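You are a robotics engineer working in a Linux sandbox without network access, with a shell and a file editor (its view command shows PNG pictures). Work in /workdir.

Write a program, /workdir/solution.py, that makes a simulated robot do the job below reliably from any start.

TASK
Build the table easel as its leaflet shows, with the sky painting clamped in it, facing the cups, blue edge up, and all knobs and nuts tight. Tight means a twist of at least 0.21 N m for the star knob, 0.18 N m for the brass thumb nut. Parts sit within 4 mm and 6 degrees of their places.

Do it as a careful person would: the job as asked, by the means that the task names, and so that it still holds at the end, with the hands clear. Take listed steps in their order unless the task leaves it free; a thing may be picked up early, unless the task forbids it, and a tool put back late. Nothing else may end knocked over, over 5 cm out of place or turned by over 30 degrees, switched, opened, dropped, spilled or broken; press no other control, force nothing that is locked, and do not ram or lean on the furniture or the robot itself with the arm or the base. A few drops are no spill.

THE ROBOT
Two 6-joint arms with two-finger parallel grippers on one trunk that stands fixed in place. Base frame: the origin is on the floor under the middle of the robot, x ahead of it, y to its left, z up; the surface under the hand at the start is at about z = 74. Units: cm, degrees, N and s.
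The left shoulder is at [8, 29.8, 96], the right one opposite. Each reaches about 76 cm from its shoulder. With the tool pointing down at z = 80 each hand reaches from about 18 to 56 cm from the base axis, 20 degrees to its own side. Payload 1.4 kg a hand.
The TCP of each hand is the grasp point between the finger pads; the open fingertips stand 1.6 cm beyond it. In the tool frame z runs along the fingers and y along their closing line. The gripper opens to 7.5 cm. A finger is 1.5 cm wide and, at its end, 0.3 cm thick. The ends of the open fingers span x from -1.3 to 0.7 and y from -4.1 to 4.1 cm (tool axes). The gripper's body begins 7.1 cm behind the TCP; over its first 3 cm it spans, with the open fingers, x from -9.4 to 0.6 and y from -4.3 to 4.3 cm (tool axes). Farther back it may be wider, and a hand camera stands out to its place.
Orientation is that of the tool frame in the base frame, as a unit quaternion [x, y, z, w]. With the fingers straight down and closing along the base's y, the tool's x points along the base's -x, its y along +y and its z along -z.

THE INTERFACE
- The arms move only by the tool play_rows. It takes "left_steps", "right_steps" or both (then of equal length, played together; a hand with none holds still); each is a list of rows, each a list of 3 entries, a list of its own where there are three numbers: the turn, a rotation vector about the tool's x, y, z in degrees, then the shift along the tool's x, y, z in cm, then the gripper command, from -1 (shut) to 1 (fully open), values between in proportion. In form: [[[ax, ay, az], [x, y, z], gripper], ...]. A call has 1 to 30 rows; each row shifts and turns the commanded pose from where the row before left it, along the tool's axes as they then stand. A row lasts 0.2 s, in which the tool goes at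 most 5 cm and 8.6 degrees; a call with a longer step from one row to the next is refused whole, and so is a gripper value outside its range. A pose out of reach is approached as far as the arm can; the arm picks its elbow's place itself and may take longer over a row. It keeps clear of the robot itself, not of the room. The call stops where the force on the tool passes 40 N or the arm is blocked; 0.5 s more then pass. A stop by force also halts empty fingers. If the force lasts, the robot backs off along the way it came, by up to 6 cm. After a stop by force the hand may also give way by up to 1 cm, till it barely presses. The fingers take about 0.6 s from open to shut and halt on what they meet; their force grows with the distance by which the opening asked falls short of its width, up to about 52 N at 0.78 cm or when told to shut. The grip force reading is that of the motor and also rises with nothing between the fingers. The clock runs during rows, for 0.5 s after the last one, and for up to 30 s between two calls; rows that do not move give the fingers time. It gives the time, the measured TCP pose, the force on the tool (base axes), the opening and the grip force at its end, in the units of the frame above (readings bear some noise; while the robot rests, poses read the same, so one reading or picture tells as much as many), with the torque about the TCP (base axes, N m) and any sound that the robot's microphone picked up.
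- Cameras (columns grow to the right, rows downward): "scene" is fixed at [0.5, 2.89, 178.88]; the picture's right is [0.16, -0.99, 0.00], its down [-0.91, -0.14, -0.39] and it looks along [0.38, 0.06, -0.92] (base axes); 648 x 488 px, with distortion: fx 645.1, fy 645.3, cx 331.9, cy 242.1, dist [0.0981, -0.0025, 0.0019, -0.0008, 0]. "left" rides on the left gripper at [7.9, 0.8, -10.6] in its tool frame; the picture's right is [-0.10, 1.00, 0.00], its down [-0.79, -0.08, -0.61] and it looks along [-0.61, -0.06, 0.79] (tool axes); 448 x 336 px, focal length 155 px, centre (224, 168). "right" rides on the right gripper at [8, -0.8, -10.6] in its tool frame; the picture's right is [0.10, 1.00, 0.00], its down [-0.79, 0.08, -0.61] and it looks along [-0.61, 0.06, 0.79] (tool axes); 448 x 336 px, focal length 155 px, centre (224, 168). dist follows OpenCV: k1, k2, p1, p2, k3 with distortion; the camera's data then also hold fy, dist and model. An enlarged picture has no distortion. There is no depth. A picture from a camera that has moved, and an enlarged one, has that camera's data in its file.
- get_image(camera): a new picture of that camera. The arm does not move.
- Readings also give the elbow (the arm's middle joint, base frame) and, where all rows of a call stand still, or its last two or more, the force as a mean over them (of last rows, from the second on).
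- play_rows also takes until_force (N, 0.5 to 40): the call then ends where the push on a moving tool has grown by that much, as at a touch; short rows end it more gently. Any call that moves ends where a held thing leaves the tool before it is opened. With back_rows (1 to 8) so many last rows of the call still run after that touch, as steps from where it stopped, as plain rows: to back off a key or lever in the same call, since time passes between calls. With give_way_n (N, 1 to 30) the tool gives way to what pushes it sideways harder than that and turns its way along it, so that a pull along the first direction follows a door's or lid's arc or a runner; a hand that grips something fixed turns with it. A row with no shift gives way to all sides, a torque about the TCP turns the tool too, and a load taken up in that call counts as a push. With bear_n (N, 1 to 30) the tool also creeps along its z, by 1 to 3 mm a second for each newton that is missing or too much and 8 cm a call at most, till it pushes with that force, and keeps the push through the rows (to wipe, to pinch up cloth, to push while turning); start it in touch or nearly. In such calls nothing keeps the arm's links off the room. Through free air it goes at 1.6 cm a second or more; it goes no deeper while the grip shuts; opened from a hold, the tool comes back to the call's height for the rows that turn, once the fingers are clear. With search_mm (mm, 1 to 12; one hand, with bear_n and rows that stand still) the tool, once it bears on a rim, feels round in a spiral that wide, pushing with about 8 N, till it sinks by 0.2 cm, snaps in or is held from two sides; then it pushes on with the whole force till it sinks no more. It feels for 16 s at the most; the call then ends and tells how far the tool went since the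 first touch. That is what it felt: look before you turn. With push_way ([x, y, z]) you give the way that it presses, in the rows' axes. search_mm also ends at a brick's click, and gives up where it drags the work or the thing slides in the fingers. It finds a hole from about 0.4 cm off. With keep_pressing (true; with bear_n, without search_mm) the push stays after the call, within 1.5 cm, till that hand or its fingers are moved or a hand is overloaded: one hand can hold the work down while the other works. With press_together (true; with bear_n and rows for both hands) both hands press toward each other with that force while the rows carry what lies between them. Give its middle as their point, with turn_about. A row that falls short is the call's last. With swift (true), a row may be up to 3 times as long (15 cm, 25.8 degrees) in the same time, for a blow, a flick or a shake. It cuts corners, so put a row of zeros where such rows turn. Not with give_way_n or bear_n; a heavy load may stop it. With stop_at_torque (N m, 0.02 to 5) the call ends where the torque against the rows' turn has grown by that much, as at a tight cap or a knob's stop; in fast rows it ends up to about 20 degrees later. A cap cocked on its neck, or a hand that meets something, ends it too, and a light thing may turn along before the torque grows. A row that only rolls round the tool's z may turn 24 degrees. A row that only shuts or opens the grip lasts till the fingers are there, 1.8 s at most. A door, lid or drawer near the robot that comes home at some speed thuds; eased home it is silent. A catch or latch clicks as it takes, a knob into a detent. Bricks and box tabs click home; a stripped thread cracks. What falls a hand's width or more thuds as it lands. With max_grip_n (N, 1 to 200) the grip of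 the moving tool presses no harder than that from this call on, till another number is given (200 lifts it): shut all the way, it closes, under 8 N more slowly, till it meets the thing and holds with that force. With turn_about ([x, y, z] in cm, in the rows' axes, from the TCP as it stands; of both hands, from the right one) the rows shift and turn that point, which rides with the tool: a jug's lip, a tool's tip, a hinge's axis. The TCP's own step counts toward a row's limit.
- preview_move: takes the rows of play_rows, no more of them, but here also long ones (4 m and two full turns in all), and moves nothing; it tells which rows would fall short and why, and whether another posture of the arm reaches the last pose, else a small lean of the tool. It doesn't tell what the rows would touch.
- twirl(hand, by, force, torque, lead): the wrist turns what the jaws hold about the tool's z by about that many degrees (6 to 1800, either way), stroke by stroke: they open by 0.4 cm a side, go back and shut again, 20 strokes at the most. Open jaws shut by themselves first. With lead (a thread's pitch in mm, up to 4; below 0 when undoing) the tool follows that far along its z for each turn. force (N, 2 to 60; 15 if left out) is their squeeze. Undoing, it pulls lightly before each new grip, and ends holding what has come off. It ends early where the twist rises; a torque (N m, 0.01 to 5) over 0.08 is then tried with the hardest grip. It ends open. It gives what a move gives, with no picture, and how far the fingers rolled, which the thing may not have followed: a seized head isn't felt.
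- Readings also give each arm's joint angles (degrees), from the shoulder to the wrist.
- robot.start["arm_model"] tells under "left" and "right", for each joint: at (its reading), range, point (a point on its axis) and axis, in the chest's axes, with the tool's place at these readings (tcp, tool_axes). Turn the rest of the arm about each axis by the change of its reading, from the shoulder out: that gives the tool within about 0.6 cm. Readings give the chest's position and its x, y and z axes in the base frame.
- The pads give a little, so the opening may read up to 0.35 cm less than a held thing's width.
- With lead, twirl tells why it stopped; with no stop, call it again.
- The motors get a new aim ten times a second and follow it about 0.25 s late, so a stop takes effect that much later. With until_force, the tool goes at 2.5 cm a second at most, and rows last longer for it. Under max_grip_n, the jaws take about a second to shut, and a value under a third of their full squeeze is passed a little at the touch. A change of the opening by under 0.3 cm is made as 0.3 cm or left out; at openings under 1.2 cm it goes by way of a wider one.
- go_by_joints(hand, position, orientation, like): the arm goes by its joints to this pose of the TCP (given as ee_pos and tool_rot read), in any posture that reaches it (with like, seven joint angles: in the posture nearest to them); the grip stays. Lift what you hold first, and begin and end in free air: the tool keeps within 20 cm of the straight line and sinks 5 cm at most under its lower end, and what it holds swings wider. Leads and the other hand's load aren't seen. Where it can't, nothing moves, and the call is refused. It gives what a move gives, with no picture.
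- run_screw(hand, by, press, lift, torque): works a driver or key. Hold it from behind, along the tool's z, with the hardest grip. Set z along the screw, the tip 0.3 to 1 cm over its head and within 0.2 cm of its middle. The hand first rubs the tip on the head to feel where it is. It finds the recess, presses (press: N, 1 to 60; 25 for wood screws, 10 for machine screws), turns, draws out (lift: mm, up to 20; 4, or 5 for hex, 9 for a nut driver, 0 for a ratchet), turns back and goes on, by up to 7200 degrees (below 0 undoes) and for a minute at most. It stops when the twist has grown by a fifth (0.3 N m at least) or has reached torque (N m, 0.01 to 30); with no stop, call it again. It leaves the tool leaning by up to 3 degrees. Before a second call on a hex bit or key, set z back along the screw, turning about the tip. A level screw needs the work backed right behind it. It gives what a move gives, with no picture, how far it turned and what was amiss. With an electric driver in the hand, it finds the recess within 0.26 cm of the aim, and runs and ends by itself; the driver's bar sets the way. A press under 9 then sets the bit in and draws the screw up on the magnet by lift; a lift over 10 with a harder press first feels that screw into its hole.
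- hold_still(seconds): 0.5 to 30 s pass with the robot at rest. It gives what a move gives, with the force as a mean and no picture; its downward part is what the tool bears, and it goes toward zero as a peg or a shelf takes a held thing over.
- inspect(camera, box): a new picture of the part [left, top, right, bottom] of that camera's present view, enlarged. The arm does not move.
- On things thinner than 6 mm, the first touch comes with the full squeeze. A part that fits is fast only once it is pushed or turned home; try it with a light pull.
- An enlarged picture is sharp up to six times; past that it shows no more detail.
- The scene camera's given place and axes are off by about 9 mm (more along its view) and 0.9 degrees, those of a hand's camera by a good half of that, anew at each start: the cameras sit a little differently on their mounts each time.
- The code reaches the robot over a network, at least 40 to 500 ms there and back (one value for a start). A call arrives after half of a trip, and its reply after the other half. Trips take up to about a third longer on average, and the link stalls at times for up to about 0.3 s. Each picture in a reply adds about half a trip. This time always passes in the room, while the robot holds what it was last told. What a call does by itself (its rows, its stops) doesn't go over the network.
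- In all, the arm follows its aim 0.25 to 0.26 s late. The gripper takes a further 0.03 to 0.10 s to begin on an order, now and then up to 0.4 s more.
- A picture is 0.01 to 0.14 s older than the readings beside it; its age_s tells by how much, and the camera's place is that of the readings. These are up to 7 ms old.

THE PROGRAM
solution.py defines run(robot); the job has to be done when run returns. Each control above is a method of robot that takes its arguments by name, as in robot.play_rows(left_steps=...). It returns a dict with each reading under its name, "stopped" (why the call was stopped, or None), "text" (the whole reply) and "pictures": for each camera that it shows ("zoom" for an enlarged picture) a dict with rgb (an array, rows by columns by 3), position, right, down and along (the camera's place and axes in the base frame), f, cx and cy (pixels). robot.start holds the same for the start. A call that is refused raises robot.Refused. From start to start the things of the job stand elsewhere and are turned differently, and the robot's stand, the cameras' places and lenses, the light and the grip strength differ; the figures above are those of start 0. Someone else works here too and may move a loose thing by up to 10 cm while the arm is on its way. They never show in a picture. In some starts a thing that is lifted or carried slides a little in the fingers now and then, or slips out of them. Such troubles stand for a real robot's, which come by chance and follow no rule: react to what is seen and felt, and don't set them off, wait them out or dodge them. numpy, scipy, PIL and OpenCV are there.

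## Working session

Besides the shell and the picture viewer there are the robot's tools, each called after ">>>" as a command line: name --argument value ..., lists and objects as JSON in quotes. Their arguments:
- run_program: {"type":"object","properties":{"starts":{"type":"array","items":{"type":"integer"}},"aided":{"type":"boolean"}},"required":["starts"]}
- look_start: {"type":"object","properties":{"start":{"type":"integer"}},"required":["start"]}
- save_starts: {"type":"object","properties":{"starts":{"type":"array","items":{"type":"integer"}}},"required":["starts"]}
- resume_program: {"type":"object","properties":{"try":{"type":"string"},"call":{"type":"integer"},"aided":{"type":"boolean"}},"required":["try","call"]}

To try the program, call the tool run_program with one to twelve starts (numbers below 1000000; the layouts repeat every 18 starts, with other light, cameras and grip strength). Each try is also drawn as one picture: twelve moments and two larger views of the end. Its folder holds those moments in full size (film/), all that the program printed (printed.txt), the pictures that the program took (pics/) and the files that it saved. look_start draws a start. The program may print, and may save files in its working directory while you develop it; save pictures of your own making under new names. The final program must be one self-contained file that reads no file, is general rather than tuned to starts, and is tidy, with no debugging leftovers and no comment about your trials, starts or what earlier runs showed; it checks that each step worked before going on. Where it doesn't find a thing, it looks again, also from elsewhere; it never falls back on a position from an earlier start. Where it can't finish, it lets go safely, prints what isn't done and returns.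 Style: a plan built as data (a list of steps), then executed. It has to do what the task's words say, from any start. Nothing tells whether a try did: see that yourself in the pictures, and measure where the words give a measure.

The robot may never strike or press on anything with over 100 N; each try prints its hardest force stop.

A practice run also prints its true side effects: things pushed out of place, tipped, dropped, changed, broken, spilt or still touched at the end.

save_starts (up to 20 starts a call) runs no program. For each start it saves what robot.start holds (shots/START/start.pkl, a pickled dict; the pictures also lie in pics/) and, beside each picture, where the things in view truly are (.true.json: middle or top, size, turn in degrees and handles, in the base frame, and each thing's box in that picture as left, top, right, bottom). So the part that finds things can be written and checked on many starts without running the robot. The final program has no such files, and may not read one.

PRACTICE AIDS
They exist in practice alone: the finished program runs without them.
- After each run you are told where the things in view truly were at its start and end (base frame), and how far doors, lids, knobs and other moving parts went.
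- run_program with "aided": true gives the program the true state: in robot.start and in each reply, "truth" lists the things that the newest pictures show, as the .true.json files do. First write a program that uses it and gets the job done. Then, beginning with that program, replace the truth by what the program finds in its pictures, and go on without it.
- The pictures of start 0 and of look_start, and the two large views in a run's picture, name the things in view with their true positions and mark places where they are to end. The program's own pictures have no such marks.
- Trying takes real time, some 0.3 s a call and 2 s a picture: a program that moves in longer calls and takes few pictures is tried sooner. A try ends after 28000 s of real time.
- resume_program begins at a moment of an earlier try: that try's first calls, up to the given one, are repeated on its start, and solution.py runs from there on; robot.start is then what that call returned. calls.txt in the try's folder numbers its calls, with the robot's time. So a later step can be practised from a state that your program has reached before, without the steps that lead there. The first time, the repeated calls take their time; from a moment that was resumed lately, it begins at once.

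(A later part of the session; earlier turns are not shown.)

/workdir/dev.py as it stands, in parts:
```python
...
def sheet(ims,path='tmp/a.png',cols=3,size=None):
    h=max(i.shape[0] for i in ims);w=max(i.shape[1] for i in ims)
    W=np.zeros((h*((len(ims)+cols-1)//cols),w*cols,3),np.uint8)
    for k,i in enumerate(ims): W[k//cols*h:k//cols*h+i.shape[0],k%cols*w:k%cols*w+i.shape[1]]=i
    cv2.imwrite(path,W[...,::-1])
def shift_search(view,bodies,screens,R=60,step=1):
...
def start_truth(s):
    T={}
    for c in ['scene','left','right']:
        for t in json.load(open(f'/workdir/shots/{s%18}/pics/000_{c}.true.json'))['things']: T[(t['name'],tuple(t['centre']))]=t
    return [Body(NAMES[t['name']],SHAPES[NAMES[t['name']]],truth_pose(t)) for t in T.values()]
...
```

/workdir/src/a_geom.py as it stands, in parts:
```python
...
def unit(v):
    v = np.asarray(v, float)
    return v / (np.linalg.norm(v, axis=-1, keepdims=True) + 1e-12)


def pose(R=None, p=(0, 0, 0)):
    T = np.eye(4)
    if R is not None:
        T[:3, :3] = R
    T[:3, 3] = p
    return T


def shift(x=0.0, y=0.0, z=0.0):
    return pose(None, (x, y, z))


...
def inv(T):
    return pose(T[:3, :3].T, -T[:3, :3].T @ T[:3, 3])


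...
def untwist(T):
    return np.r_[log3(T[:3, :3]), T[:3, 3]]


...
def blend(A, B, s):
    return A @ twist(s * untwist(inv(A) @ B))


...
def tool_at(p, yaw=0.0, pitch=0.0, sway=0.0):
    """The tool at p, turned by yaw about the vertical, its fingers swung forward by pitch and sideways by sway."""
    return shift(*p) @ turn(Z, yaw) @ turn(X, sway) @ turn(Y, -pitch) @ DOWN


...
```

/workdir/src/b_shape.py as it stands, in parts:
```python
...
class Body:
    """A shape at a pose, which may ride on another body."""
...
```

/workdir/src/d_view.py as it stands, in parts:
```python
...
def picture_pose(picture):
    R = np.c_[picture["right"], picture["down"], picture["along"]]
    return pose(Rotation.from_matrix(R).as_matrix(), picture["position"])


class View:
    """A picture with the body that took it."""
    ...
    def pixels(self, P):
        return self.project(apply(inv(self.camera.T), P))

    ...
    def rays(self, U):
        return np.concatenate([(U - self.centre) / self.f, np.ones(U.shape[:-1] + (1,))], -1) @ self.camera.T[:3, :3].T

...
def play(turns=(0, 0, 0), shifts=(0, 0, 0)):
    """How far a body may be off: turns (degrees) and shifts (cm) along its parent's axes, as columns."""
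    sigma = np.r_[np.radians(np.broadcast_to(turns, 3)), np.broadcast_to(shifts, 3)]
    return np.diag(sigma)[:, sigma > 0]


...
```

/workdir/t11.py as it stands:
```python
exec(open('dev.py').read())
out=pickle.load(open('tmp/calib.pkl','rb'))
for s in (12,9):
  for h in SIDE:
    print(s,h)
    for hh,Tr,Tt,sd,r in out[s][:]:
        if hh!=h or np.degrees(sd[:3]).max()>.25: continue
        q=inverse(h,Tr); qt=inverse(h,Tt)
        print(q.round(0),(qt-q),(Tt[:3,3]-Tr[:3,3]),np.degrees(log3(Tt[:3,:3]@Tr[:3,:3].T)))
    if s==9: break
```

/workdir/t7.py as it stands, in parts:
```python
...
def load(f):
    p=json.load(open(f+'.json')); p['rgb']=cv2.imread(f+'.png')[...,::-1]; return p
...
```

```bash
cd /workdir && ls start0 start0/pics runs shots/0 shots/0/pics tmp | head -100 && cat shots/0/pics/000_scene.true.json | head -c 3000 && python t11.py | head -80
```

```text
runs:
002_start1
003_start9
004_start16
005_start0
006_start12
006_start3
006_start9
007_start7
008_start13
008_start16
008_start7
009_start13
009_start2
009_start4
009_start5
009_start6
009_start8

shots/0:
pics
start.pkl

shots/0/pics:
000_left.json
000_left.png
000_left.true.json
000_right.json
000_right.png
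000_right.true.json
000_scene.json
000_scene.png
000_scene.true.json

start0:
pics

start0/pics:
000_left.json
000_left.png
000_right.json
000_right.png
000_scene.json
000_scene.png

tmp:
D.pkl
F.pkl
a.png
b.png
calib.pkl
fit0.pkl
m0.png
m1.png
m2.png
{"time_s": 0.0, "things": [{"name": "easel base", "centre": [33.2, 14.8, 77.5], "size": [25.0, 14.5, 7.0], "yaw": -94.0, "tilt": 0, "foot_top_z": [74.0, 81.0], "box": [209, 237, 375, 351]}, {"name": "foot beam", "centre": [17.6, 14.1, 75.8], "size": [24.0, 4.0, 3.6], "yaw": -91.0, "tilt": 0, "foot_top_z": [74.0, 77.6], "box": [204, 357, 358, 395]}, {"name": "easel upright", "centre": [28.0, 32.2, 74.9], "size": [1.8, 1.8, 26.2], "yaw": -88.0, "tilt": 90, "foot_top_z": [74.0, 75.8], "box": [165, 235, 203, 368]}, {"name": "ledge peg", "centre": [22.4, 20.0, 76.4], "size": [1.4, 1.4, 4.9], "yaw": 104.0, "tilt": 0, "foot_top_z": [74.0, 78.9], "box": [243, 341, 254, 354]}, {"name": "dipper cup", "centre": [17.8, -2.4, 75.7], "size": [4.4, 4.4, 3.4], "yaw": -95.0, "tilt": 0, "foot_top_z": [74.0, 77.4], "box": [371, 384, 399, 401]}, {"name": "easel upright", "centre": [28.3, 37.6, 74.9], "size": [1.8, 1.8, 26.2], "yaw": -85.0, "tilt": 90, "foot_top_z": [74.0, 75.8], "box": [136, 229, 170, 364]}, {"name": "ledge peg", "centre": [22.4, 24.3, 76.4], "size": [1.4, 1.4, 4.9], "yaw": -16.0, "tilt": 0, "foot_top_z": [74.0, 78.9], "box": [216, 337, 228, 351]}, {"name": "dipper cup", "centre": [59.1, -2.0, 75.7], "size": [4.4, 4.4, 3.4], "yaw": 117.0, "tilt": 0, "foot_top_z": [74.0, 77.4], "box": [396, 154, 420, 184]}, {"name": "canvas ledge", "centre": [29.2, 48.8, 76.0], "size": [21.0, 5.6, 4.0], "yaw": -168.0, "tilt": 0, "foot_top_z": [74.0, 78.0], "box": [106, 255, 112, 283]}, {"name": "sky painting", "centre": [44.1, -16.2, 81.3], "size":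 [18.0, 1.8, 13.0], "yaw": -86.0, "tilt": 0, "foot_top_z": [74.8, 87.8], "box": [441, 253, 534, 267]}, {"name": "top clamp", "centre": [32.9, -9.6, 75.1], "size": [15.0, 5.8, 2.3], "yaw": -87.0, "tilt": 0, "foot_top_z": [74.0, 76.3], "box": [391, 292, 482, 337]}, {"name": "head rail", "centre": [23.8, -7.6, 74.6], "size": [13.6, 2.4, 1.2], "yaw": 86.0, "tilt": 0, "foot_top_z": [74.0, 75.2], "box": [377, 351, 463, 386]}, {"name": "star knob", "centre": [27.3, -26.1, 74.7], "size": [3.2, 3.2, 1.5], "yaw": 91.0, "tilt": 0, "foot_top_z": [74.0, 75.5], "box": [528, 354, 549, 374]}, {"name": "brass thumb nut", "centre": [46.2, 35.2, 74.7], "size": [2.6, 2.6, 1.5], "yaw": 81.0, "tilt": 0, "foot_top_z": [74.0, 75.5], "box": [187, 210, 200, 215]}, {"name": "star knob", "centre": [33.3, -25.3, 74.7], "size": [3.2, 3.2, 1.5], "yaw": 0.0, "tilt": 0, "foot_top_z": [74.0, 75.5], "box": [523, 317, 545, 337]}, {"name": "brass thumb nut", "centre": [49.8, 8.3, 74.7], "size": [2.6, 2.6, 1.5], "yaw": -87.0, "tilt": 0, "foot_top_z": [74.0, 75.5], "box": [338, 203, 353, 217]}]}12 left
[-18.  23.  89.  62.  -5.  48.] [-0.13 -0.31  0.28 -0.27  1.78  1.89] [ 0.21  0.28 -0.05] [ 1.42 -0.62  1.96]
[-6.  8. 99. 72. 25. 61.] [-0.47  0.36 -0.29  0.02  1.55  2.39] [0.33 0.1  0.01] [ 1.43 -1.11  1.69]
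[-16.  13.  97.  72.  10.  72.] [-0.39 -0.05  0.04 -0.2   1.87  2.21] [ 0.3   0.23 -0.05] [ 1.72 -1.18  1.68]
[  3.  17.  81.  76. -14. -57.] [-0.33  0.9  -0.91  0.3   1.2   2.34] [ 0.12  0.06 -0.12] [0.88 0.86 2.07]
[-43.   2. 122.  39.  48.  45.] [-1.15 -0.14  1.05 -0.49  2.83  3.01] [-0.1   0.04  0.04] [ 0.25 -2.81  1.56]
[-50.  13.  93.  69.  40.  85.] [-0.52  0.45 -0.18  0.28  2.24  2.5 ] [0.35 0.02 0.12] [ 0.53 -2.3   1.53]
[ 29. -10. 125.  40. -46. -84.] [-0.37 -0.18  0.62 -0.53  0.95  2.69] [-0.25 -0.11 -0.39] [-0.81  1.63  1.74]
[-43.  35.  69.  69.   9.  13.] [-0.51  0.32 -0.33  0.06  2.02  2.22] [ 0.15 -0.06 -0.04] [ 1.05 -1.42  1.9 ]
[-43.  35.  70.  69.   8.  13.] [-0.24  0.27 -0.19 -0.04  1.96  2.17] [ 0.25  0.09 -0.07] [ 1.04 -1.37  2.11]
[-43.  35.  70.  69.   9.  13.] [-0.52  0.18 -0.26  0.02  2.04  2.25] [ 0.15 -0.06  0.03] [ 0.98 -1.52  1.94]
[ 15.   5. 102.  64. -27. -46.] [-0.42  0.13  0.04 -0.34  1.23  2.52] [-0.04 -0.   -0.14] [0.61 1.15 2.  ]
[-57.  23.  79.  64.  37.  78.] [-0.55  0.42 -0.29  0.41  2.25  2.38] [ 0.24 -0.02  0.1 ] [ 0.18 -1.97  1.8 ]
[-21.  16.  90.  54.   4.  32.] [-0.35 -0.08  0.21 -0.21  2.02  2.36] [ 0.17  0.15 -0.05] [ 0.95 -0.7   2.53]
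[-16.  -8. 129.  21. -20.  -9.] [ 0.3  -0.37  0.89 -0.71  1.01  1.81] [-0.03  0.35 -0.25] [-0.14  0.46  2.27]
[ 21.  28.  73.  81. -32. -69.] [-0.52  0.82 -0.92  0.11  1.12  2.47] [ 0.12 -0.04 -0.19] [0.69 1.66 1.51]
[ 21.  29.  73.  82. -32. -70.] [-0.71  0.89 -0.91  0.17  1.12  2.43] [ 0.12 -0.17 -0.24] [0.66 1.78 1.27]
[ 21.  28.  73.  81. -33. -69.] [-0.56  0.85 -0.92  0.1   1.04  2.5 ] [ 0.14 -0.09 -0.21] [0.59 1.69 1.49]
[  2.  20.  88.  69. -16. -13.] [-0.32 -0.06  0.21 -0.54  1.35  2.26] [ 0.08  0.04 -0.12] [1.2  0.24 1.95]
[-24.  25.  78.  78.  -6. -20.] [-0.31  0.06 -0.07 -0.41  1.54  2.38] [ 0.17  0.02 -0.02] [ 1.32 -0.85  2.05]
[-24.  25.  78.  78.  -6. -20.] [-0.23 -0.03  0.05 -0.43  1.57  2.31] [ 0.16  0.1  -0.02] [ 1.38 -0.85  2.04]
[-24.  24.  79.  77.  -6. -20.] [-0.5   0.08 -0.16 -0.33  1.71  2.4 ] [ 0.15 -0.03  0.01] [ 1.48 -0.92  1.89]
[  8.   9. 105.  65.   4.  47.] [-0.21 -0.08  0.29 -0.45  1.51  2.33] [ 0.14  0.24 -0.15] [ 1.49 -0.23  2.16]
12 right
[ -0. -15. 131.  35.  22.  -8.] [ 1.46  5.17 -2.07 -1.54 -1.97 -4.61] [ 1.33  0.52 -1.07] [ 0.29  3.22 -3.27]
[ 24. -20. 132.  25.  -9. -15.] [-0.44  4.85 -2.02 -1.13 -0.93 -2.6 ] [ 1.36  0.24 -0.89] [ 0.44  1.57 -2.96]
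[ 54.  21.  86.  55. -21.   6.] [-0.52  3.71 -2.31  0.42 -1.2  -2.57] [ 0.82  0.26 -1.3 ] [-0.98  0.16 -3.17]
[22. 16. 98. 36. 34. 21.] [ 1.31  3.29 -3.23  1.53 -2.17 -4.57] [ 0.32  0.87 -0.84] [-1.57  3.75 -3.11]
[33. 12. 98. 50. 14. 17.] [ 1.01  3.61 -2.38  0.77 -1.99 -4.09] [ 0.28  0.64 -1.11] [-2.18  2.07 -3.39]
[ 45.  -5. 117.  30. -11. -41.] [-1.46  3.96 -2.67  0.66 -0.49 -1.86] [ 1.49  0.05 -0.83] [-0.6   1.65 -3.21]
[23. 11. 99. 48. 12. 19.] [ 1.13  3.55 -2.23  0.54 -2.03 -4.33] [ 0.38  0.68 -1.14] [-1.38  2.32 -3.57]
[23. 11. 99. 47. 12. 19.] [ 1.24  3.52 -2.21  0.55 -2.02 -4.31] [ 0.34  0.74 -1.13] [-1.38  2.29 -3.44]
[23. 11. 99. 48. 12. 20.] [ 0.98  3.49 -2.21  0.53 -1.94 -4.24] [ 0.42  0.6  -1.1 ] [-1.29  2.31 -3.61]
9 left
[-18.  23.  89.  62.  -5.  48.] [ 0.35  0.11 -0.1   0.31  0.69  2.16] [ 0.16  0.28 -0.06] [0.57 0.34 2.56]
[ -6.   8. 100.  72.  25.  62.] [ 0.6   0.1  -0.1  -0.09  0.22  2.04] [ 0.22  0.28 -0.03] [ 0.11 -0.96  2.45]
[-16.  14.  97.  72.  10.  72.] [ 0.31  0.54 -0.63  0.43  0.68  2.37] [ 0.36  0.23 -0.03] [ 0.75 -0.32  2.59]
[  3.  16.  81.  75. -14. -57.] [ 0.27 -0.05  0.32 -0.09 -0.09  2.4 ] [-0.24  0.03 -0.1 ] [-0.41  0.73  2.57]
[-43.   2. 122.  39.  48.  44.] [ 0.36 -0.29  0.69 -0.38  0.75  1.9 ] [ 0.06  0.34 -0.08] [-0.7  -1.25  1.8 ]
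[-50.  13.  93.  69.  39.  85.] [ 0.14 -0.27  0.5   0.21  0.86  2.33] [0.14 0.32 0.03] [-0.33 -1.23  1.99]
[ 28. -10. 125.  40. -46. -84.] [ 0.42  0.14  0.12  0.28 -0.5   2.58] [-0.3  -0.08 -0.18] [-2.21  1.52  1.83]
[-43.  35.  70.  68.   9.  13.] [-0.16  0.64 -0.23  0.42  1.09  2.72] [-0.04  0.04 -0.33] [ 0.83 -0.24  2.63]
[-42.  35.  70.  69.   8.  13.] [ 0.12  0.64 -0.25  0.44  1.01  2.64] [ 0.07  0.18 -0.31] [ 0.82 -0.16  2.83]
[-43.  35.  70.  69.   9.  13.] [-0.09  0.71 -0.42  0.54  1.04  2.7 ] [ 0.    0.05 -0.29] [ 0.81 -0.2   2.68]
[ 15.   6. 102.  65. -27. -46.] [ 0.19  0.15 -0.01  0.04 -0.05  2.59] [-0.13 -0.08 -0.02] [-0.71  1.22  2.47]
[-57.  23.  79.  64.  37.  78.] [-0.2   0.34  0.02  0.64  1.07  2.64] [ 0.07  0.11 -0.16] [-0.22 -0.8   2.08]
[-21.  16.  90.  54.   4.  32.] [ 0.36 -0.09  0.24  0.19  0.56  2.27] [ 0.02  0.27 -0.07] [-0.14  0.22  2.68]
[-16.  -8. 129.  21. -19.  -9.] [ 0.25  0.23 -0.11  0.55  0.38  2.3 ] [-0.14  0.13 -0.16] [-0.61  1.66  2.19]
[ 21.  28.  74.  81. -32. -68.] [ 0.15  0.58 -0.73  0.39 -0.09  2.58] [-0.03 -0.01  0.01] [-0.55  1.52  2.33]
[ 21.  29.  74.  81. -32. -69.] [-0.07  0.86 -0.92  0.56 -0.13  2.51] [ 0.01 -0.15 -0.07] [-0.65  1.72  2.06]
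[ 21.  28.  74.  81. -33. -69.] [ 0.12  0.55 -0.65  0.32 -0.16  2.6 ] [-0.03 -0.04  0.  ] [-0.62  1.51  2.3 ]
[ 11.   6. 105.  52.  21.  25.] [ 0.28  0.44 -0.37  0.16 -0.22  2.35] [ 0.19 -0.02 -0.11] [-0.68 -0.76  2.32]
[  2.  20.  88.  69. -16. -13.] [ 0.15  0.45 -0.53  0.32  0.34  2.55] [0.07 0.01 0.01] [0.16 0.94 2.62]
[-24.  25.  78.  78.  -6. -20.] [ 0.12  0.29 -0.1   0.02  0.58  2.54] [-0.    0.06 -0.11] [0.76 0.16 2.63]
[-24.  25.  78.  78.  -6. -21.] [ 0.3   0.26 -0.03  0.02  0.6   2.51] [ 0.01  0.18 -0.11] [0.81 0.17 2.78]
[-24.  25.  78.  78.  -5. -20.] [ 0.04  0.3  -0.13  0.04  0.69  2.55] [-0.    0.05 -0.1 ] [0.84 0.09 2.56]
[10. 22. 77. 76. -9. 18.] [ 0.46  0.37 -0.32  0.17  0.1   2.3 ] [ 0.13  0.17 -0.05] [-0.2   0.56  2.73]
[  8.   9. 105.  65.   4.  47.] [ 0.62  0.49 -0.39  0.1   0.17  2.23] [ 0.24  0.28 -0.08] [0.11 0.06 2.84]
```

View /workdir/start0/pics/000_scene.png

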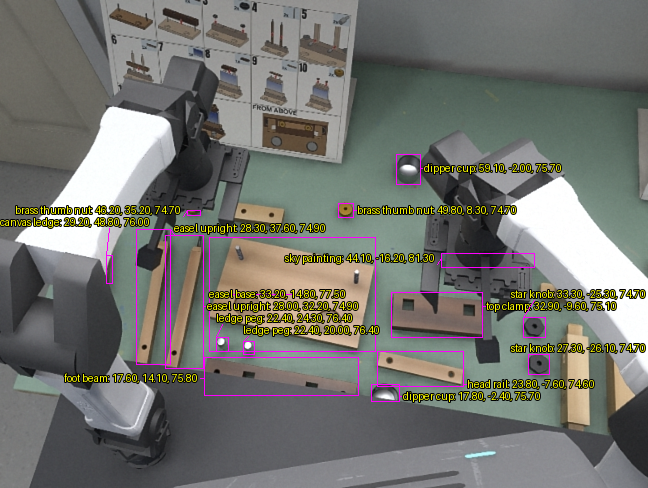

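```bash
cd /workdir && ls runs/006_start12 runs/006_start12/film pics | head -60; cat exp_collect.py; python - <<'E'
import pickle
s=pickle.load(open('shots/0/start.pkl','rb'))
print(s.keys()); print(s['arm_model']['left'])
E
```

```text
pics:

runs/006_start12:
calls.txt
film
film.png
log.pkl
pics
printed.txt
solution.py

runs/006_start12/film:
00_0s.png
01_14s.png
02_25s.png
03_42s.png
04_61s.png
05_72s.png
06_89s.png
07_100s.png
08_118s.png
09_138s.png
10_155s.png
11_172s.png
import pickle
def quat(T): return Rotation.from_matrix(T[:3,:3]).as_quat().tolist()
def run(robot):
    rng=np.random.default_rng(1)
    log=[]
    def go(h,T):
        return robot.go_by_joints(hand=h,position=T[:3,3].tolist(),orientation=quat(T))
    park={h:tool_at((22,42*SIDE[h],101),yaw=35*SIDE[h]) for h in SIDE}
    for h in SIDE: go(h,park[h])
    p=robot.get_image(camera='scene')['pictures']['scene']; log.append(('scene',None,p))
    for h in SIDE:
        n=0
        while n<26:
            y=rng.uniform(-5,42) if h=='left' else rng.uniform(-25,12)
            T=tool_at((rng.uniform(30,48),y,rng.uniform(93,100)),yaw=rng.uniform(-60,60),pitch=rng.choice([0,0,15,30,45])+rng.uniform(-8,8),sway=rng.uniform(-25,25))
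            q=inverse(h,T)
            if slack(q)<6 or links(h,q)[3][0,3]<20: continue
            try: r=go(h,T)
            except robot.Refused as e: continue
            n+=1
            r=robot.hold_still(seconds=0.5)
            p=robot.get_image(camera=h)['pictures'][h]
            log.append((h,{k:v for k,v in r.items() if k!='pictures'},p))
            if n%6==0:
                for sg in (1,-1):
                    d=np.array([4,4,4,1,1,1.])*sg
                    k={h+'_steps':[[d[:3].tolist(),d[3:].tolist(),1],[(-d[:3]).tolist(),(-d[3:]).tolist(),1]]}
                    robot.play_rows(**k); r=robot.hold_still(seconds=0.5)
                    p=robot.get_image(camera=h)['pictures'][h]
                    log.append((h,{k:v for k,v in r.items() if k!='pictures'},p))
        go(h,park[h])
    pickle.dump(log,open('log.pkl','wb'))
dict_keys(['stopped', 'text', 'time', 'left_ee_pos', 'left_tool_rot', 'left_wrist_force', 'left_torque', 'left_finger_gap', 'left_grasp_force', 'left_joint angles', 'left_elbow', 'right_ee_pos', 'right_tool_rot', 'right_wrist_force', 'right_torque', 'right_finger_gap', 'right_grasp_force', 'right_joint angles', 'right_elbow', 'chest position', 'chest axes', 'pictures', 'arm_model'])
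{'at': [4.72, 12.83, 0.0, 93.55, 73.87, 90.31, 4.56], 'range': [[-148.0, 173.0], [-88.0, 118.0], [0.0, 0.0], [2.0, 175.0], [-88.0, 88.0], [2.0, 178.0], [-118.0, 118.0]], 'point': [[6.0, 30.0, -4.09], [7.99, 29.83, 0.0], [7.99, 29.83, 0.0], [13.83, 29.35, 25.74], [38.95, 27.28, 24.59], [42.85, 26.96, 17.18], [38.9, 27.3, 13.66]], 'axis': [[0.0, 0.0, -1.0], [0.0823, 0.9966, 0.0], [0.0, 0.0, 0.0], [0.0823, 0.9966, 0.0], [0.0823, 0.9966, 0.0], [0.9966, -0.0823, -0.0042], [0.0037, -0.0057, 1.0]], 'slides': [False, False, False, False, False, False, False], 'tcp': [34.45, 27.39, 0.58], 'tool_axes': [[-1.0, 0.0027, 0.0037], [0.0028, 1.0, 0.0056], [-0.0037, 0.0057, -1.0]]}
```

View /workdir/runs/006_start12/film.png

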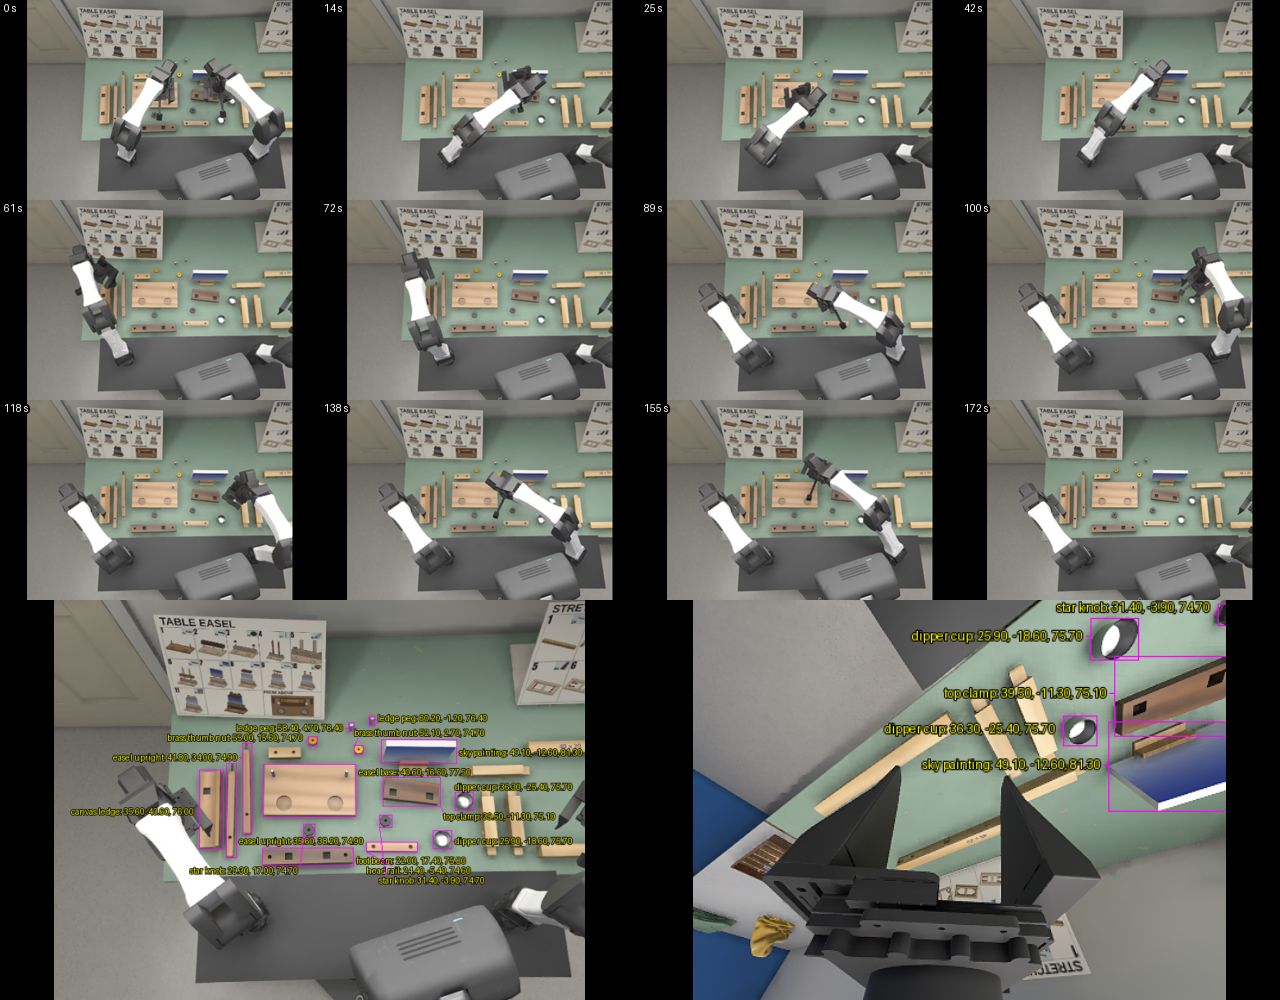

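```bash
cd /workdir && cat > t12.py <<'E'
exec(open('dev.py').read())
ims=[]
for s in range(18):
    st=pickle.load(open(f'shots/{s}/start.pkl','rb')); p=st['pictures']['scene']
    print(s,np.round(p['position'],1),np.round(st['chest position'],2),np.round(st['chest axes'][0],3), np.round(st['left_ee_pos']),np.round(st['right_ee_pos']))
    v=View(p,Body('camera',None,picture_pose(p))); im=v.rgb.copy()
    for (x,z,c) in ((14,89,(255,0,0)),(16,80,(0,255,255))):
        P=np.array([(x,38,z),(x,-38,z),(-10,-38,z),(-10,38,z)])
        cv2.polylines(im,[v.pixels(P).astype(np.int32)],True,c,1)
    if s in (0,3,5,7,12,16): ims.append(im)
sheet(ims,cols=3)
E
python t12.py
```

```text
0 [  0.5   2.9 178.9] [-0.02 -0.01 96.  ] [1. 0. 0.] [34. 27. 97.] [ 26.  -9. 101.]
1 [ 26.1 -11.2 178.3] [ 0.01 -0.01 95.99] [1. 0. 0.] [ 28.  18. 101.] [ 32. -10.  96.]
2 [ 18.6  19.6 186.3] [ 0.01  0.01 95.98] [1. 0. 0.] [ 29.  17. 101.] [ 29. -42.  96.]
3 [ 12.9  30.3 207. ] [ 0.   -0.01 95.99] [1. 0. 0.] [34. 20. 97.] [ 31. -12.  97.]
4 [  0.9 -28.4 208.6] [-0.01  0.02 96.01] [1. 0. 0.] [34. 20. 97.] [ 31. -12.  97.]
5 [ 27.4  68.  157.8] [-0.01  0.02 96.01] [1. 0. 0.] [ 26.   7. 100.] [ 29. -17. 101.]
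6 [ 27.3  85.3 141. ] [ 0.01 -0.02 96.  ] [1. 0. 0.] [ 29.  16. 102.] [ 26.  -8. 100.]
7 [ 14.1 100.8 116.8] [ 0.01  0.03 95.98] [1. 0. 0.] [33. 21. 97.] [27. -4. 97.]
8 [ 32.4  84.6 147.2] [ 0.   -0.03 96.  ] [1. 0. 0.] [31. 25. 97.] [27. -1. 97.]
9 [ -5.4  25.6 208.8] [-0.02 -0.   96.  ] [1. 0. 0.] [32. 23. 97.] [32. -9. 97.]
10 [  9.3  36.2 208.9] [ 0.01  0.01 96.  ] [1. 0. 0.] [29. 17. 99.] [26. -8. 99.]
11 [ 26.2  86.9 135.3] [-0.   -0.01 96.01] [1. 0. 0.] [31. 11. 97.] [ 32. -10.  97.]
12 [  2.3  13.8 216.6] [-0.01  0.   96.03] [1. 0. 0.] [ 30.  14. 100.] [ 31. -12.  97.]
13 [ 23.3  19.7 181.7] [-0.01 -0.   95.99] [1. 0. 0.] [27.  6. 96.] [ 30. -15.  99.]
14 [ 11.7  -6.1 182.3] [ 0.    0.01 96.03] [1. 0. 0.] [ 32.  24. 102.] [ 27.  -6. 101.]
15 [ 20.  -20.  175.1] [-0.01 -0.01 95.99] [1. 0. 0.] [37. 26. 97.] [27. -5. 97.]
16 [  7.   66.5 151.5] [-0.02  0.01 96.01] [1. 0. 0.] [29. 16. 99.] [ 31. -12.  97.]
17 [  8.3 -30.7 205.4] [-0.01  0.01 96.  ] [1. 0. 0.] [31. 13. 97.] [ 30. -16. 101.]
```

View /workdir/tmp/a.png

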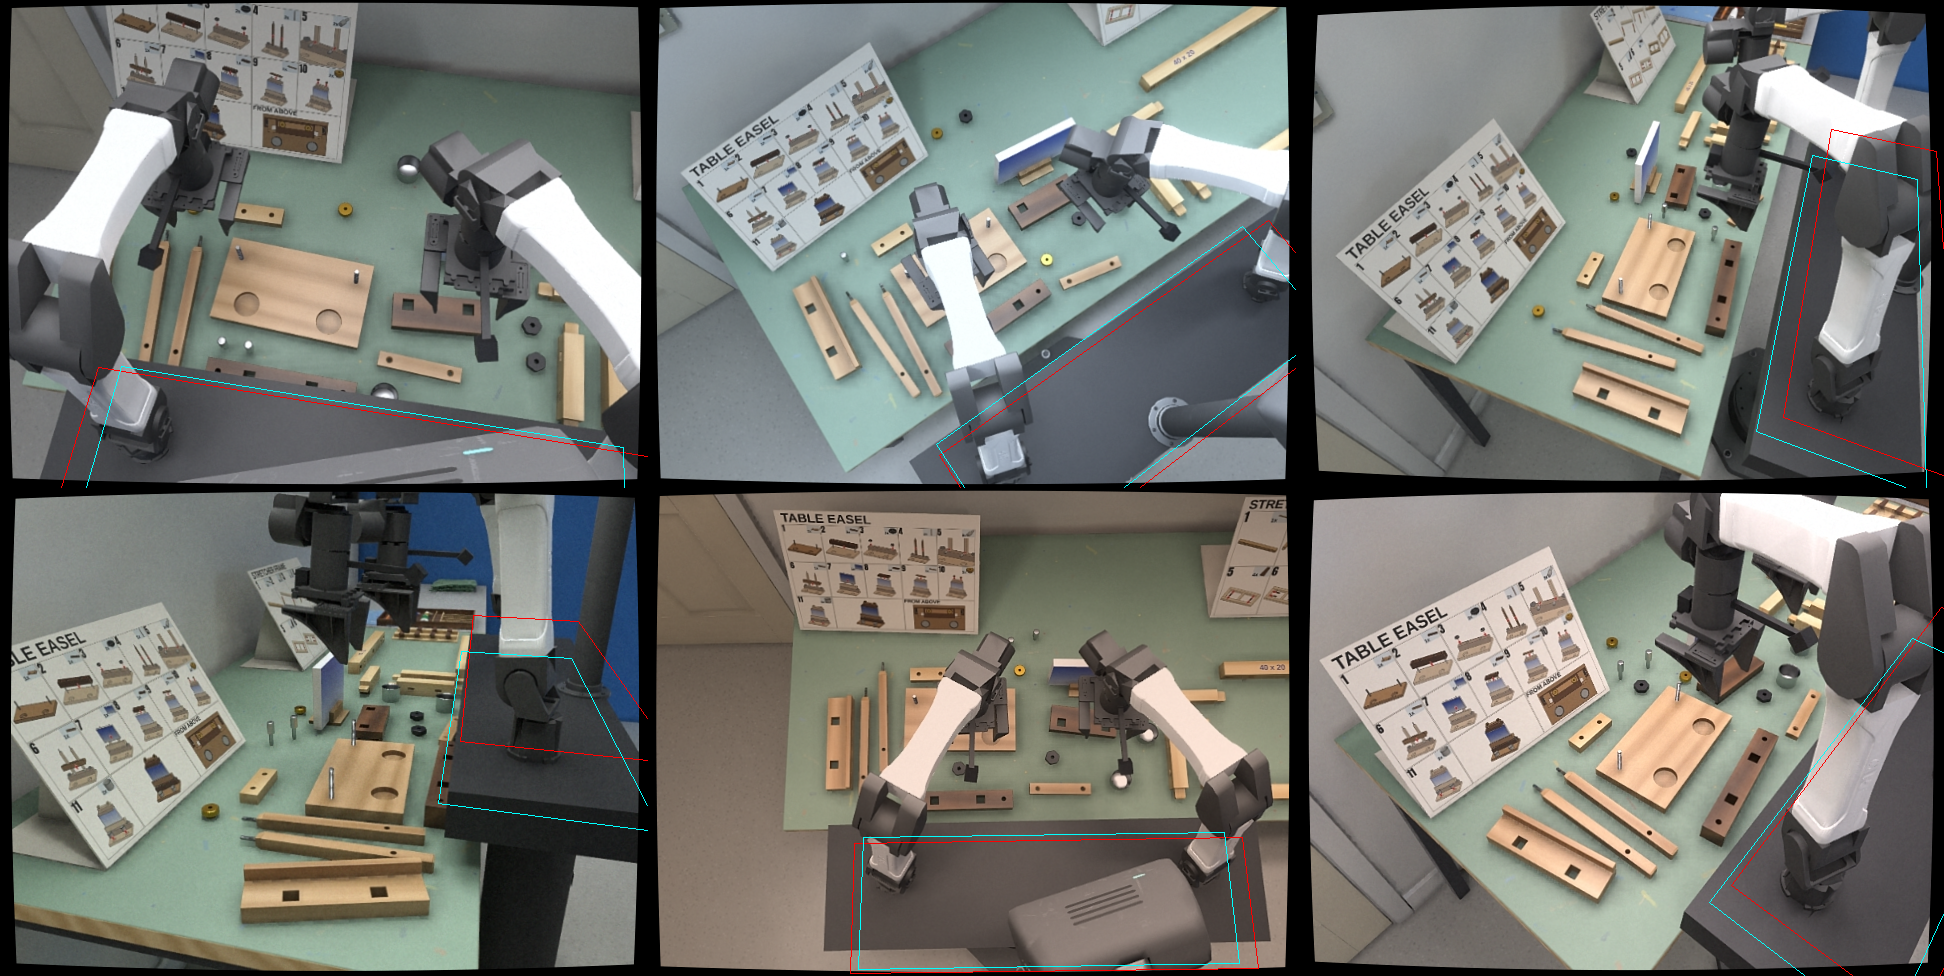

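```bash
cd /workdir && cat > t12.py <<'E'
exec(open('dev.py').read())
def tri(obs):
    A=np.zeros((3,3));b=np.zeros(3);L=[]
    for s,u in obs.items():
        st=pickle.load(open(f'shots/{s}/start.pkl','rb')); p=st['pictures']['scene']
        v=View(p,Body('camera',None,picture_pose(p)))
        B=[b for b in start_truth(s) if b.kind in('base','beam','upright','ledge','clamp','rail')]
        shift_search(v,B,B,R=22); fit([v],B,{v.camera:play(1,1)},B)
        d=unit(v.rays(np.array(u,float))); e=v.camera.T[:3,3]; M=np.eye(3)-np.outer(d,d); A+=M;b+=M@e;L.append((M,e))
    x=np.linalg.solve(A,b); print(x,[np.linalg.norm(M@(x-e)).round(1) for M,e in L])
tri({7:(446,334),16:(388,429),12:(182,338),3:(262,462),5:(446,452)})
tri({7:(585,200),3:(521,420)})
E
python t12.py; python - <<'E'
import json,numpy as np
for s in range(18):
    T={}
    for c in ['scene','left','right']:
        for t in json.load(open(f'/workdir/shots/{s}/pics/000_{c}.true.json'))['things']: T[(t['name'],tuple(t['centre']))]=t
    print(s,' '.join('%s(%.0f,%.0f%s)'%(t['name'].split()[-1][:3],t['centre'][0],t['centre'][1],',%.0f'%t['yaw'] if t['name'].split()[-1] in('base','beam','upright','ledge','painting','clamp','rail') else '') for k,t in sorted(T.items())))
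E
```

```text
[16.36 43.13 82.03] [np.float64(0.5), np.float64(0.4), np.float64(0.5), np.float64(0.5), np.float64(1.0)]
[-4.38  0.61 86.54] [np.float64(0.4), np.float64(0.4)]
0 nut(46,35) nut(50,8) led(29,49,-168) cup(18,-2) cup(59,-2) bas(33,15,-94) upr(28,32,-88) upr(28,38,-85) bea(18,14,-91) rai(24,-8,86) peg(22,20) peg(22,24) pai(44,-16,-86) kno(27,-26) kno(33,-25) cla(33,-10,-87)
1 nut(60,33) nut(62,4) led(43,40,-2) cup(34,-24) cup(44,-29) bas(39,10,95) upr(43,33,-95) upr(46,28,-94) bea(53,10,-95) rai(32,-11,-95) peg(48,47) peg(69,24) pai(61,-16,-89) kno(55,-23) kno(56,-8) cla(46,-14,-102)
2 nut(34,9) nut(56,17) led(37,52,-9) cup(26,-13) cup(35,-10) bas(44,22,-91) upr(40,38,-94) upr(42,44,-89) bea(26,21,-94) rai(27,0,-103) peg(51,3) peg(58,7) pai(53,-10,-89) kno(34,-0) kno(64,9) cla(43,-3,-89)
3 nut(35,-1) nut(72,2) led(48,45,-5) cup(37,-22) cup(43,-26) bas(44,15,-90) upr(37,32,-95) upr(39,37,-88) bea(30,15,91) rai(27,-8,-101) peg(58,34) peg(59,10) pai(54,-11,-95) kno(38,-12) kno(72,-6) cla(46,-8,-93)
4 nut(49,-9) nut(56,22) led(37,38,11) cup(24,-35) cup(44,-25) bas(39,8,-91) upr(35,23,-90) upr(38,29,-98) bea(22,5,-89) rai(29,3,88) peg(27,15) peg(59,29) pai(54,-24,-59) kno(36,-35) kno(55,-1) cla(38,-13,-1)
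5 nut(60,-10) nut(62,28) led(37,38,0) cup(34,-31) cup(36,-24) bas(44,7,-89) upr(40,23,-93) upr(44,30,-87) bea(27,7,-86) rai(27,-19,-111) peg(33,-6) peg(46,-9) pai(55,-20,-85) kno(37,-13) kno(63,-29) cla(45,-20,-84)
6 nut(37,-17) nut(57,14) led(43,41,-175) cup(30,-8) cup(39,-26) bas(40,11,-89) upr(37,34,-90) upr(37,29,-91) bea(22,10,-88) rai(23,-12,-95) peg(25,25) peg(62,14) pai(46,-17,-87) kno(29,2) kno(52,3) cla(59,-4,-88)
7 nut(51,38) nut(51,-7) led(28,52,18) cup(20,-16) cup(33,-20) bas(30,21,-87) upr(30,43,-89) upr(32,38,-86) bea(17,21,-91) rai(18,-3,-98) peg(48,7) peg(51,11) pai(44,-6,-91) kno(24,-1) kno(25,-9) cla(34,-2,-86)
8 nut(56,2) nut(60,14) led(37,45,-6) cup(32,-23) cup(36,-15) bas(42,17,-85) upr(41,38,-90) upr(47,33,-92) bea(28,18,-96) rai(27,-8,-100) peg(52,50) peg(61,27) pai(55,-15,-70) kno(35,-2) kno(65,2) cla(44,-10,-90)
9 nut(57,4) nut(57,38) led(38,48,11) cup(26,-20) cup(38,-22) bas(44,16,-88) upr(40,37,-92) upr(41,33,-90) bea(26,17,-86) rai(28,-9,-95) peg(32,15) peg(59,-2) pai(67,-7,-117) kno(39,-2) kno(60,-20) cla(49,-10,-71)
10 nut(50,-5) nut(56,24) led(30,35,2) cup(25,-29) cup(35,-32) bas(38,3,92) upr(36,28,-89) upr(38,22,-84) bea(23,6,-100) rai(23,-16,-97) peg(37,42) peg(58,13) pai(52,-24,-53) kno(29,-14) kno(53,0) cla(39,-20,-76)
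11 nut(24,-14) nut(54,22) led(30,43,-167) cup(19,-26) cup(29,-30) bas(30,7,-88) upr(31,28,-90) upr(34,35,-90) bea(18,13,-88) rai(18,-12,-96) peg(44,11) peg(54,13) pai(48,-17,-75) kno(42,4) kno(51,2) cla(36,-17,-81)
12 nut(52,3) nut(55,16) led(36,44,0) cup(26,-19) cup(36,-25) bas(41,17,-91) upr(36,38,-90) upr(42,34,-88) bea(22,17,-90) rai(24,-5,-92) peg(58,5) peg(60,-1) pai(49,-13,-92) kno(29,17) kno(31,-4) cla(40,-11,82)
13 nut(58,-3) nut(68,-14) led(36,38,9) cup(28,-28) cup(39,-22) bas(40,3,-96) upr(39,28,-88) upr(43,22,-93) bea(26,6,-88) rai(27,-15,-96) peg(61,30) peg(63,-3) pai(56,-22,-86) kno(34,-30) kno(53,-4) cla(47,-24,-88)
14 nut(47,33) nut(54,-3) led(31,38,171) cup(30,-20) cup(35,-36) bas(36,4,-91) upr(35,28,-93) upr(38,24,-91) bea(23,8,-83) rai(21,-20,-81) peg(49,18) peg(53,32) pai(52,-24,-69) kno(24,-9) kno(57,-8) cla(40,-23,-83)
15 nut(56,34) nut(63,19) led(35,36,5) cup(33,-35) cup(44,-31) bas(44,5,-90) upr(40,23,-90) upr(42,29,-92) bea(27,7,-90) rai(29,-18,-113) peg(33,15) peg(54,17) pai(60,-9,-56) kno(36,-29) kno(58,5) cla(45,-18,-77)
16 nut(47,-0) nut(65,2) led(39,46,11) cup(30,-14) cup(33,-24) bas(39,16,-84) upr(37,33,-89) upr(38,38,-88) bea(23,15,-81) rai(23,-8,-82) peg(55,2) peg(57,8) pai(50,-13,-83) kno(31,-6) kno(52,8) cla(39,-7,-97)
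17 nut(60,5) nut(61,28) led(52,37,12) cup(38,-31) cup(45,-28) bas(45,6,-89) upr(39,26,-89) upr(39,22,-90) bea(26,7,-91) rai(32,-20,108) peg(35,-1) peg(65,-5) pai(59,-22,-66) kno(34,16) kno(56,-9) cla(44,-17,-85)
```

```bash
cd /workdir && cat > exp_plat.py <<'E'
import pickle
def quat(T): return Rotation.from_matrix(T[:3,:3]).as_quat().tolist()
def read_pose(r,h): return pose(Rotation.from_quat(r[h+'_tool_rot']).as_matrix(),r[h+'_ee_pos'])
def rows(A,B,g,n=1):
    v=untwist(inv(A)@B); out=[];P=A
    for k in range(n):
        Q=blend(A,B,(k+1)/n); d=untwist(inv(P)@Q); out.append([np.degrees(d[:3]).tolist(),d[3:].tolist(),g]); P=Q
    return out
def run(robot):
    f=open('probe.txt','w')
    def go(h,T): return robot.go_by_joints(hand=h,position=T[:3,3].tolist(),orientation=quat(T))
    go('right',tool_at((22,-42,101),yaw=-35))
    h='left'
    for name,kw,g in (('roll0',dict(),-1),('roll0 open',dict(),1),('roll0 back15',dict(pitch=-15),-1),('roll-90',dict(yaw=-90),-1),('roll-90 g',dict(yaw=-90),0.4),('fw70',dict(pitch=70,yaw=-45),-1)):
        A=tool_at((30 if name!='fw70' else 45,5,92),**kw); r=go(h,A)
        r=robot.play_rows(left_steps=[[[0,0,0],[0,0,0],g]]*2); A=read_pose(r,h)
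        for z in (76,79,84):
            B=shift(0,0,z-92)@A; C=shift(-24,0,0)@B
            t=robot.preview_move(left_steps=rows(A,B,g)+rows(B,C,g,24))['text']
            print(name,z,A[:3,3].round(1),t[:900],file=f); print(file=f)
    r=go(h,tool_at((25,10,92),yaw=-90,pitch=0))
    robot.get_image(camera='left')
    r=go(h,tool_at((27,5,84),yaw=-90,pitch=20))
    robot.get_image(camera='left')
E
cat src/a_geom.py exp_plat.py > solution.py
```

```text
(no output)
```

>>> run_program --starts '[3]'

```text
start 3: the program ran to its end; ended at 21 s after 35 calls; force stops 0; side effects: none; picture: runs/010_start3/film.png
truly, at the start (base frame, cm): easel base middle [43.8, 15.0, 77.5], turned -90.0 degrees; foot beam middle [29.7, 14.6, 75.8], turned 91.0 degrees; easel upright middle [36.9, 31.7, 74.9], turned -95.0 degrees; ledge peg middle [58.3, 33.9, 76.4], turned 149.0 degrees; dipper cup middle [36.8, -21.5, 75.7], turned -90.0 degrees; easel upright middle [39.2, 37.0, 74.9], turned -88.0 degrees; ledge peg middle [59.3, 9.6, 76.4], turned 129.0 degrees; dipper cup middle [43.2, -25.8, 75.7], turned 169.0 degrees; canvas ledge middle [47.9, 44.6, 76.0], turned -5.0 degrees; sky painting middle [54.5, -11.1, 81.3], turned -95.0 degrees; top clamp middle [45.6, -8.4, 75.1], turned -93.0 degrees; head rail middle [27.2, -7.5, 74.6], turned -101.0 degrees; star knob middle [38.3, -12.4, 74.7], turned 127.0 degrees; brass thumb nut middle [34.6, -1.3, 74.7], turned 0.0 degrees; star knob middle [72.3, -5.6, 74.7], turned 130.0 degrees; brass thumb nut middle [72.3, 2.1, 74.7], turned -176.0 degrees
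truly, at the end (base frame, cm): easel base middle [43.8, 15.0, 77.5], turned -90.0 degrees; foot beam middle [29.7, 14.6, 75.8], turned 91.0 degrees; easel upright middle [36.9, 31.7, 74.9], turned -95.0 degrees; ledge peg middle [58.3, 33.9, 76.4], turned 149.0 degrees; dipper cup middle [36.8, -21.5, 75.7], turned -90.0 degrees; easel upright middle [39.2, 37.0, 74.9], turned -88.0 degrees; ledge peg middle [59.3, 9.6, 76.4], turned 129.0 degrees; dipper cup middle [43.2, -25.8, 75.7], turned 169.0 degrees; canvas ledge middle [47.9, 44.6, 76.0], turned -5.0 degrees; sky painting middle [54.5, -11.1, 81.3], turned -95.0 degrees; top clamp middle [45.6, -8.4, 75.1], turned -93.0 degrees; head rail middle [27.2, -7.5, 74.6], turned -101.0 degrees; star knob middle [38.3, -12.4, 74.7], turned 127.0 degrees; brass thumb nut middle [34.6, -1.3, 74.7], turned 0.0 degrees; star knob middle [72.3, -5.6, 74.7], turned 130.0 degrees; brass thumb nut middle [72.3, 2.1, 74.7], turned -176.0 degrees
```

```bash
cd /workdir && d=$(ls -d runs/*|tail -1); echo $d; cut -c1-700 $d/probe.txt | head -60; ls $d/pics
```

```text
runs/010_start3
roll0 76 [29.9  5.  92. ] left hand would fall short: row 15, 16, 17, 18, 19, 20, 21, 22, 23, 24, 25 (row 15: the arm would meet the robot's body; short by 1.1 cm and 0.0 degrees; no clear posture reaches the last pose from here)

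roll0 79 [29.9  5.  92. ] left hand would fall short: row 15, 16, 17, 18, 19, 20, 21, 22, 23, 24, 25 (row 15: the arm would meet the robot's body; short by 1.2 cm and 0.0 degrees; no clear posture reaches the last pose from here)

roll0 84 [29.9  5.  92. ] left hand would fall short: row 15, 16, 17, 18, 19, 20, 21, 22, 23, 24, 25 (row 15: the arm would meet the robot's body; short by 1.2 cm and 0.0 degrees; no clear posture reaches the last pose from here)

roll0 open 76 [30.  5. 92.] left hand would fall short: row 15, 16, 17, 18, 19, 20, 21, 22, 23, 24, 25 (row 15: the arm would meet the robot's body; short by 1.1 cm and 0.0 degrees; no clear posture reaches the last pose from here)

roll0 open 79 [30.  5. 92.] left hand would fall short: row 15, 16, 17, 18, 19, 20, 21, 22, 23, 24, 25 (row 15: the arm would meet the robot's body; short by 1.2 cm and 0.0 degrees; no clear posture reaches the last pose from here)

roll0 open 84 [30.  5. 92.] left hand would fall short: row 15, 16, 17, 18, 19, 20, 21, 22, 23, 24, 25 (row 15: the arm would meet the robot's body; short by 1.2 cm and 0.0 degrees; no clear posture reaches the last pose from here)

roll0 back15 76 [30.   5.  92.1] left hand would fall short: row 15, 16, 17, 18, 19, 20, 21, 22, 23, 24, 25 (row 15: the arm would meet the robot's body; short by 0.5 cm and 0.0 degrees; no clear posture reaches the last pose from here)

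roll0 back15 79 [30.   5.  92.1] left hand would fall short: row 15, 16, 17, 18, 19, 20, 21, 22, 23, 24, 25 (row 15: the arm would meet the robot's body; short by 1.3 cm and 0.0 degrees; no clear posture reaches the last pose from here)

roll0 back15 84 [30.   5.  92.1] left hand would fall short: row 14, 15, 16, 17, 18, 19, 20, 21, 22, 23, 24, 25 (row 14: the arm would meet the robot's body; short by 0.5 cm and 0.0 degrees; no clear posture reaches the last pose from here)

roll-90 76 [29.9  5.  91.9] left hand would fall short: row 11, 12, 13, 14, 15, 16, 17, 18, 19, 20, 21, 22, 23, 24, 25 (row 11: the arm would meet the robot's body; short by 0.6 cm and 0.0 degrees; no clear posture reaches the last pose from here)

roll-90 79 [29.9  5.  91.9] left hand would fall short: row 12, 13, 14, 15, 16, 17, 18, 19, 20, 21, 22, 23, 24, 25 (row 12: the arm would meet the robot's body; short by 0.9 cm and 0.0 degrees; no clear posture reaches the last pose from here)

roll-90 84 [29.9  5.  91.9] left hand would fall short: row 15, 16, 17, 18, 19, 20, 21, 22, 23, 24, 25 (row 15: the arm would meet the robot's body; short by 1.4 cm and 0.0 degrees; no clear posture reaches the last pose from here)

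roll-90 g 76 [30.   5.  91.9] left hand would fall short: row 10, 11, 12, 13, 14, 15, 16, 17, 18, 19, 20, 21, 22, 23, 24, 25 (row 10: the arm would meet the robot's body; short by 0.6 cm and 0.0 degrees; no clear posture reaches the last pose from here)

roll-90 g 79 [30.   5.  91.9] left hand would fall short: row 10, 11, 12, 13, 14, 15, 16, 17, 18, 19, 20, 21, 22, 23, 24, 25 (row 10: the arm would meet the robot's body; short by 0.6 cm and 0.0 degrees; no clear posture reaches the last pose from here)

roll-90 g 84 [30.   5.  91.9] left hand would fall short: row 12, 13, 14, 15, 16, 17, 18, 19, 20, 21, 22, 23, 24, 25 (row 12: the arm would meet the robot's body; short by 1.1 cm and 0.0 degrees; no clear posture reaches the last pose from here)

fw70 76 [44.9  5.1 91.8] left hand would fall short: row 10, 11, 12, 13, 14, 15, 16, 17, 18, 19, 20, 21, 22, 23, 24, 25 (row 10: joint 4 at its end (1 is at the shoulder); short by 1.2 cm and 1.0 degrees; no clear posture reaches the last pose from here)

fw70 79 [44.9  5.1 91.8] left hand would fall short: row 13, 14, 15, 16, 17, 18, 19, 20, 21, 22, 23, 24, 25 (row 13: joint 4 at its end (1 is at the shoulder); short by 0.6 cm and 0.0 degrees; no clear posture reaches the last pose from here)

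fw70 84 [44.9  5.1 91.8] left hand would fall short: row 19, 20, 21, 22, 23, 24, 25 (row 19: the arm would meet the robot's body; short by 0.7 cm and 0.0 degrees; no clear posture reaches the last pose from here; it does with the tool turned by [21.0, 21.0, 0.0] degrees about the base axes)

000_left.json
000_left.png
000_right.json
000_right.png
000_scene.json
000_scene.png
036_left.json
036_left.png
038_left.json
038_left.png
```

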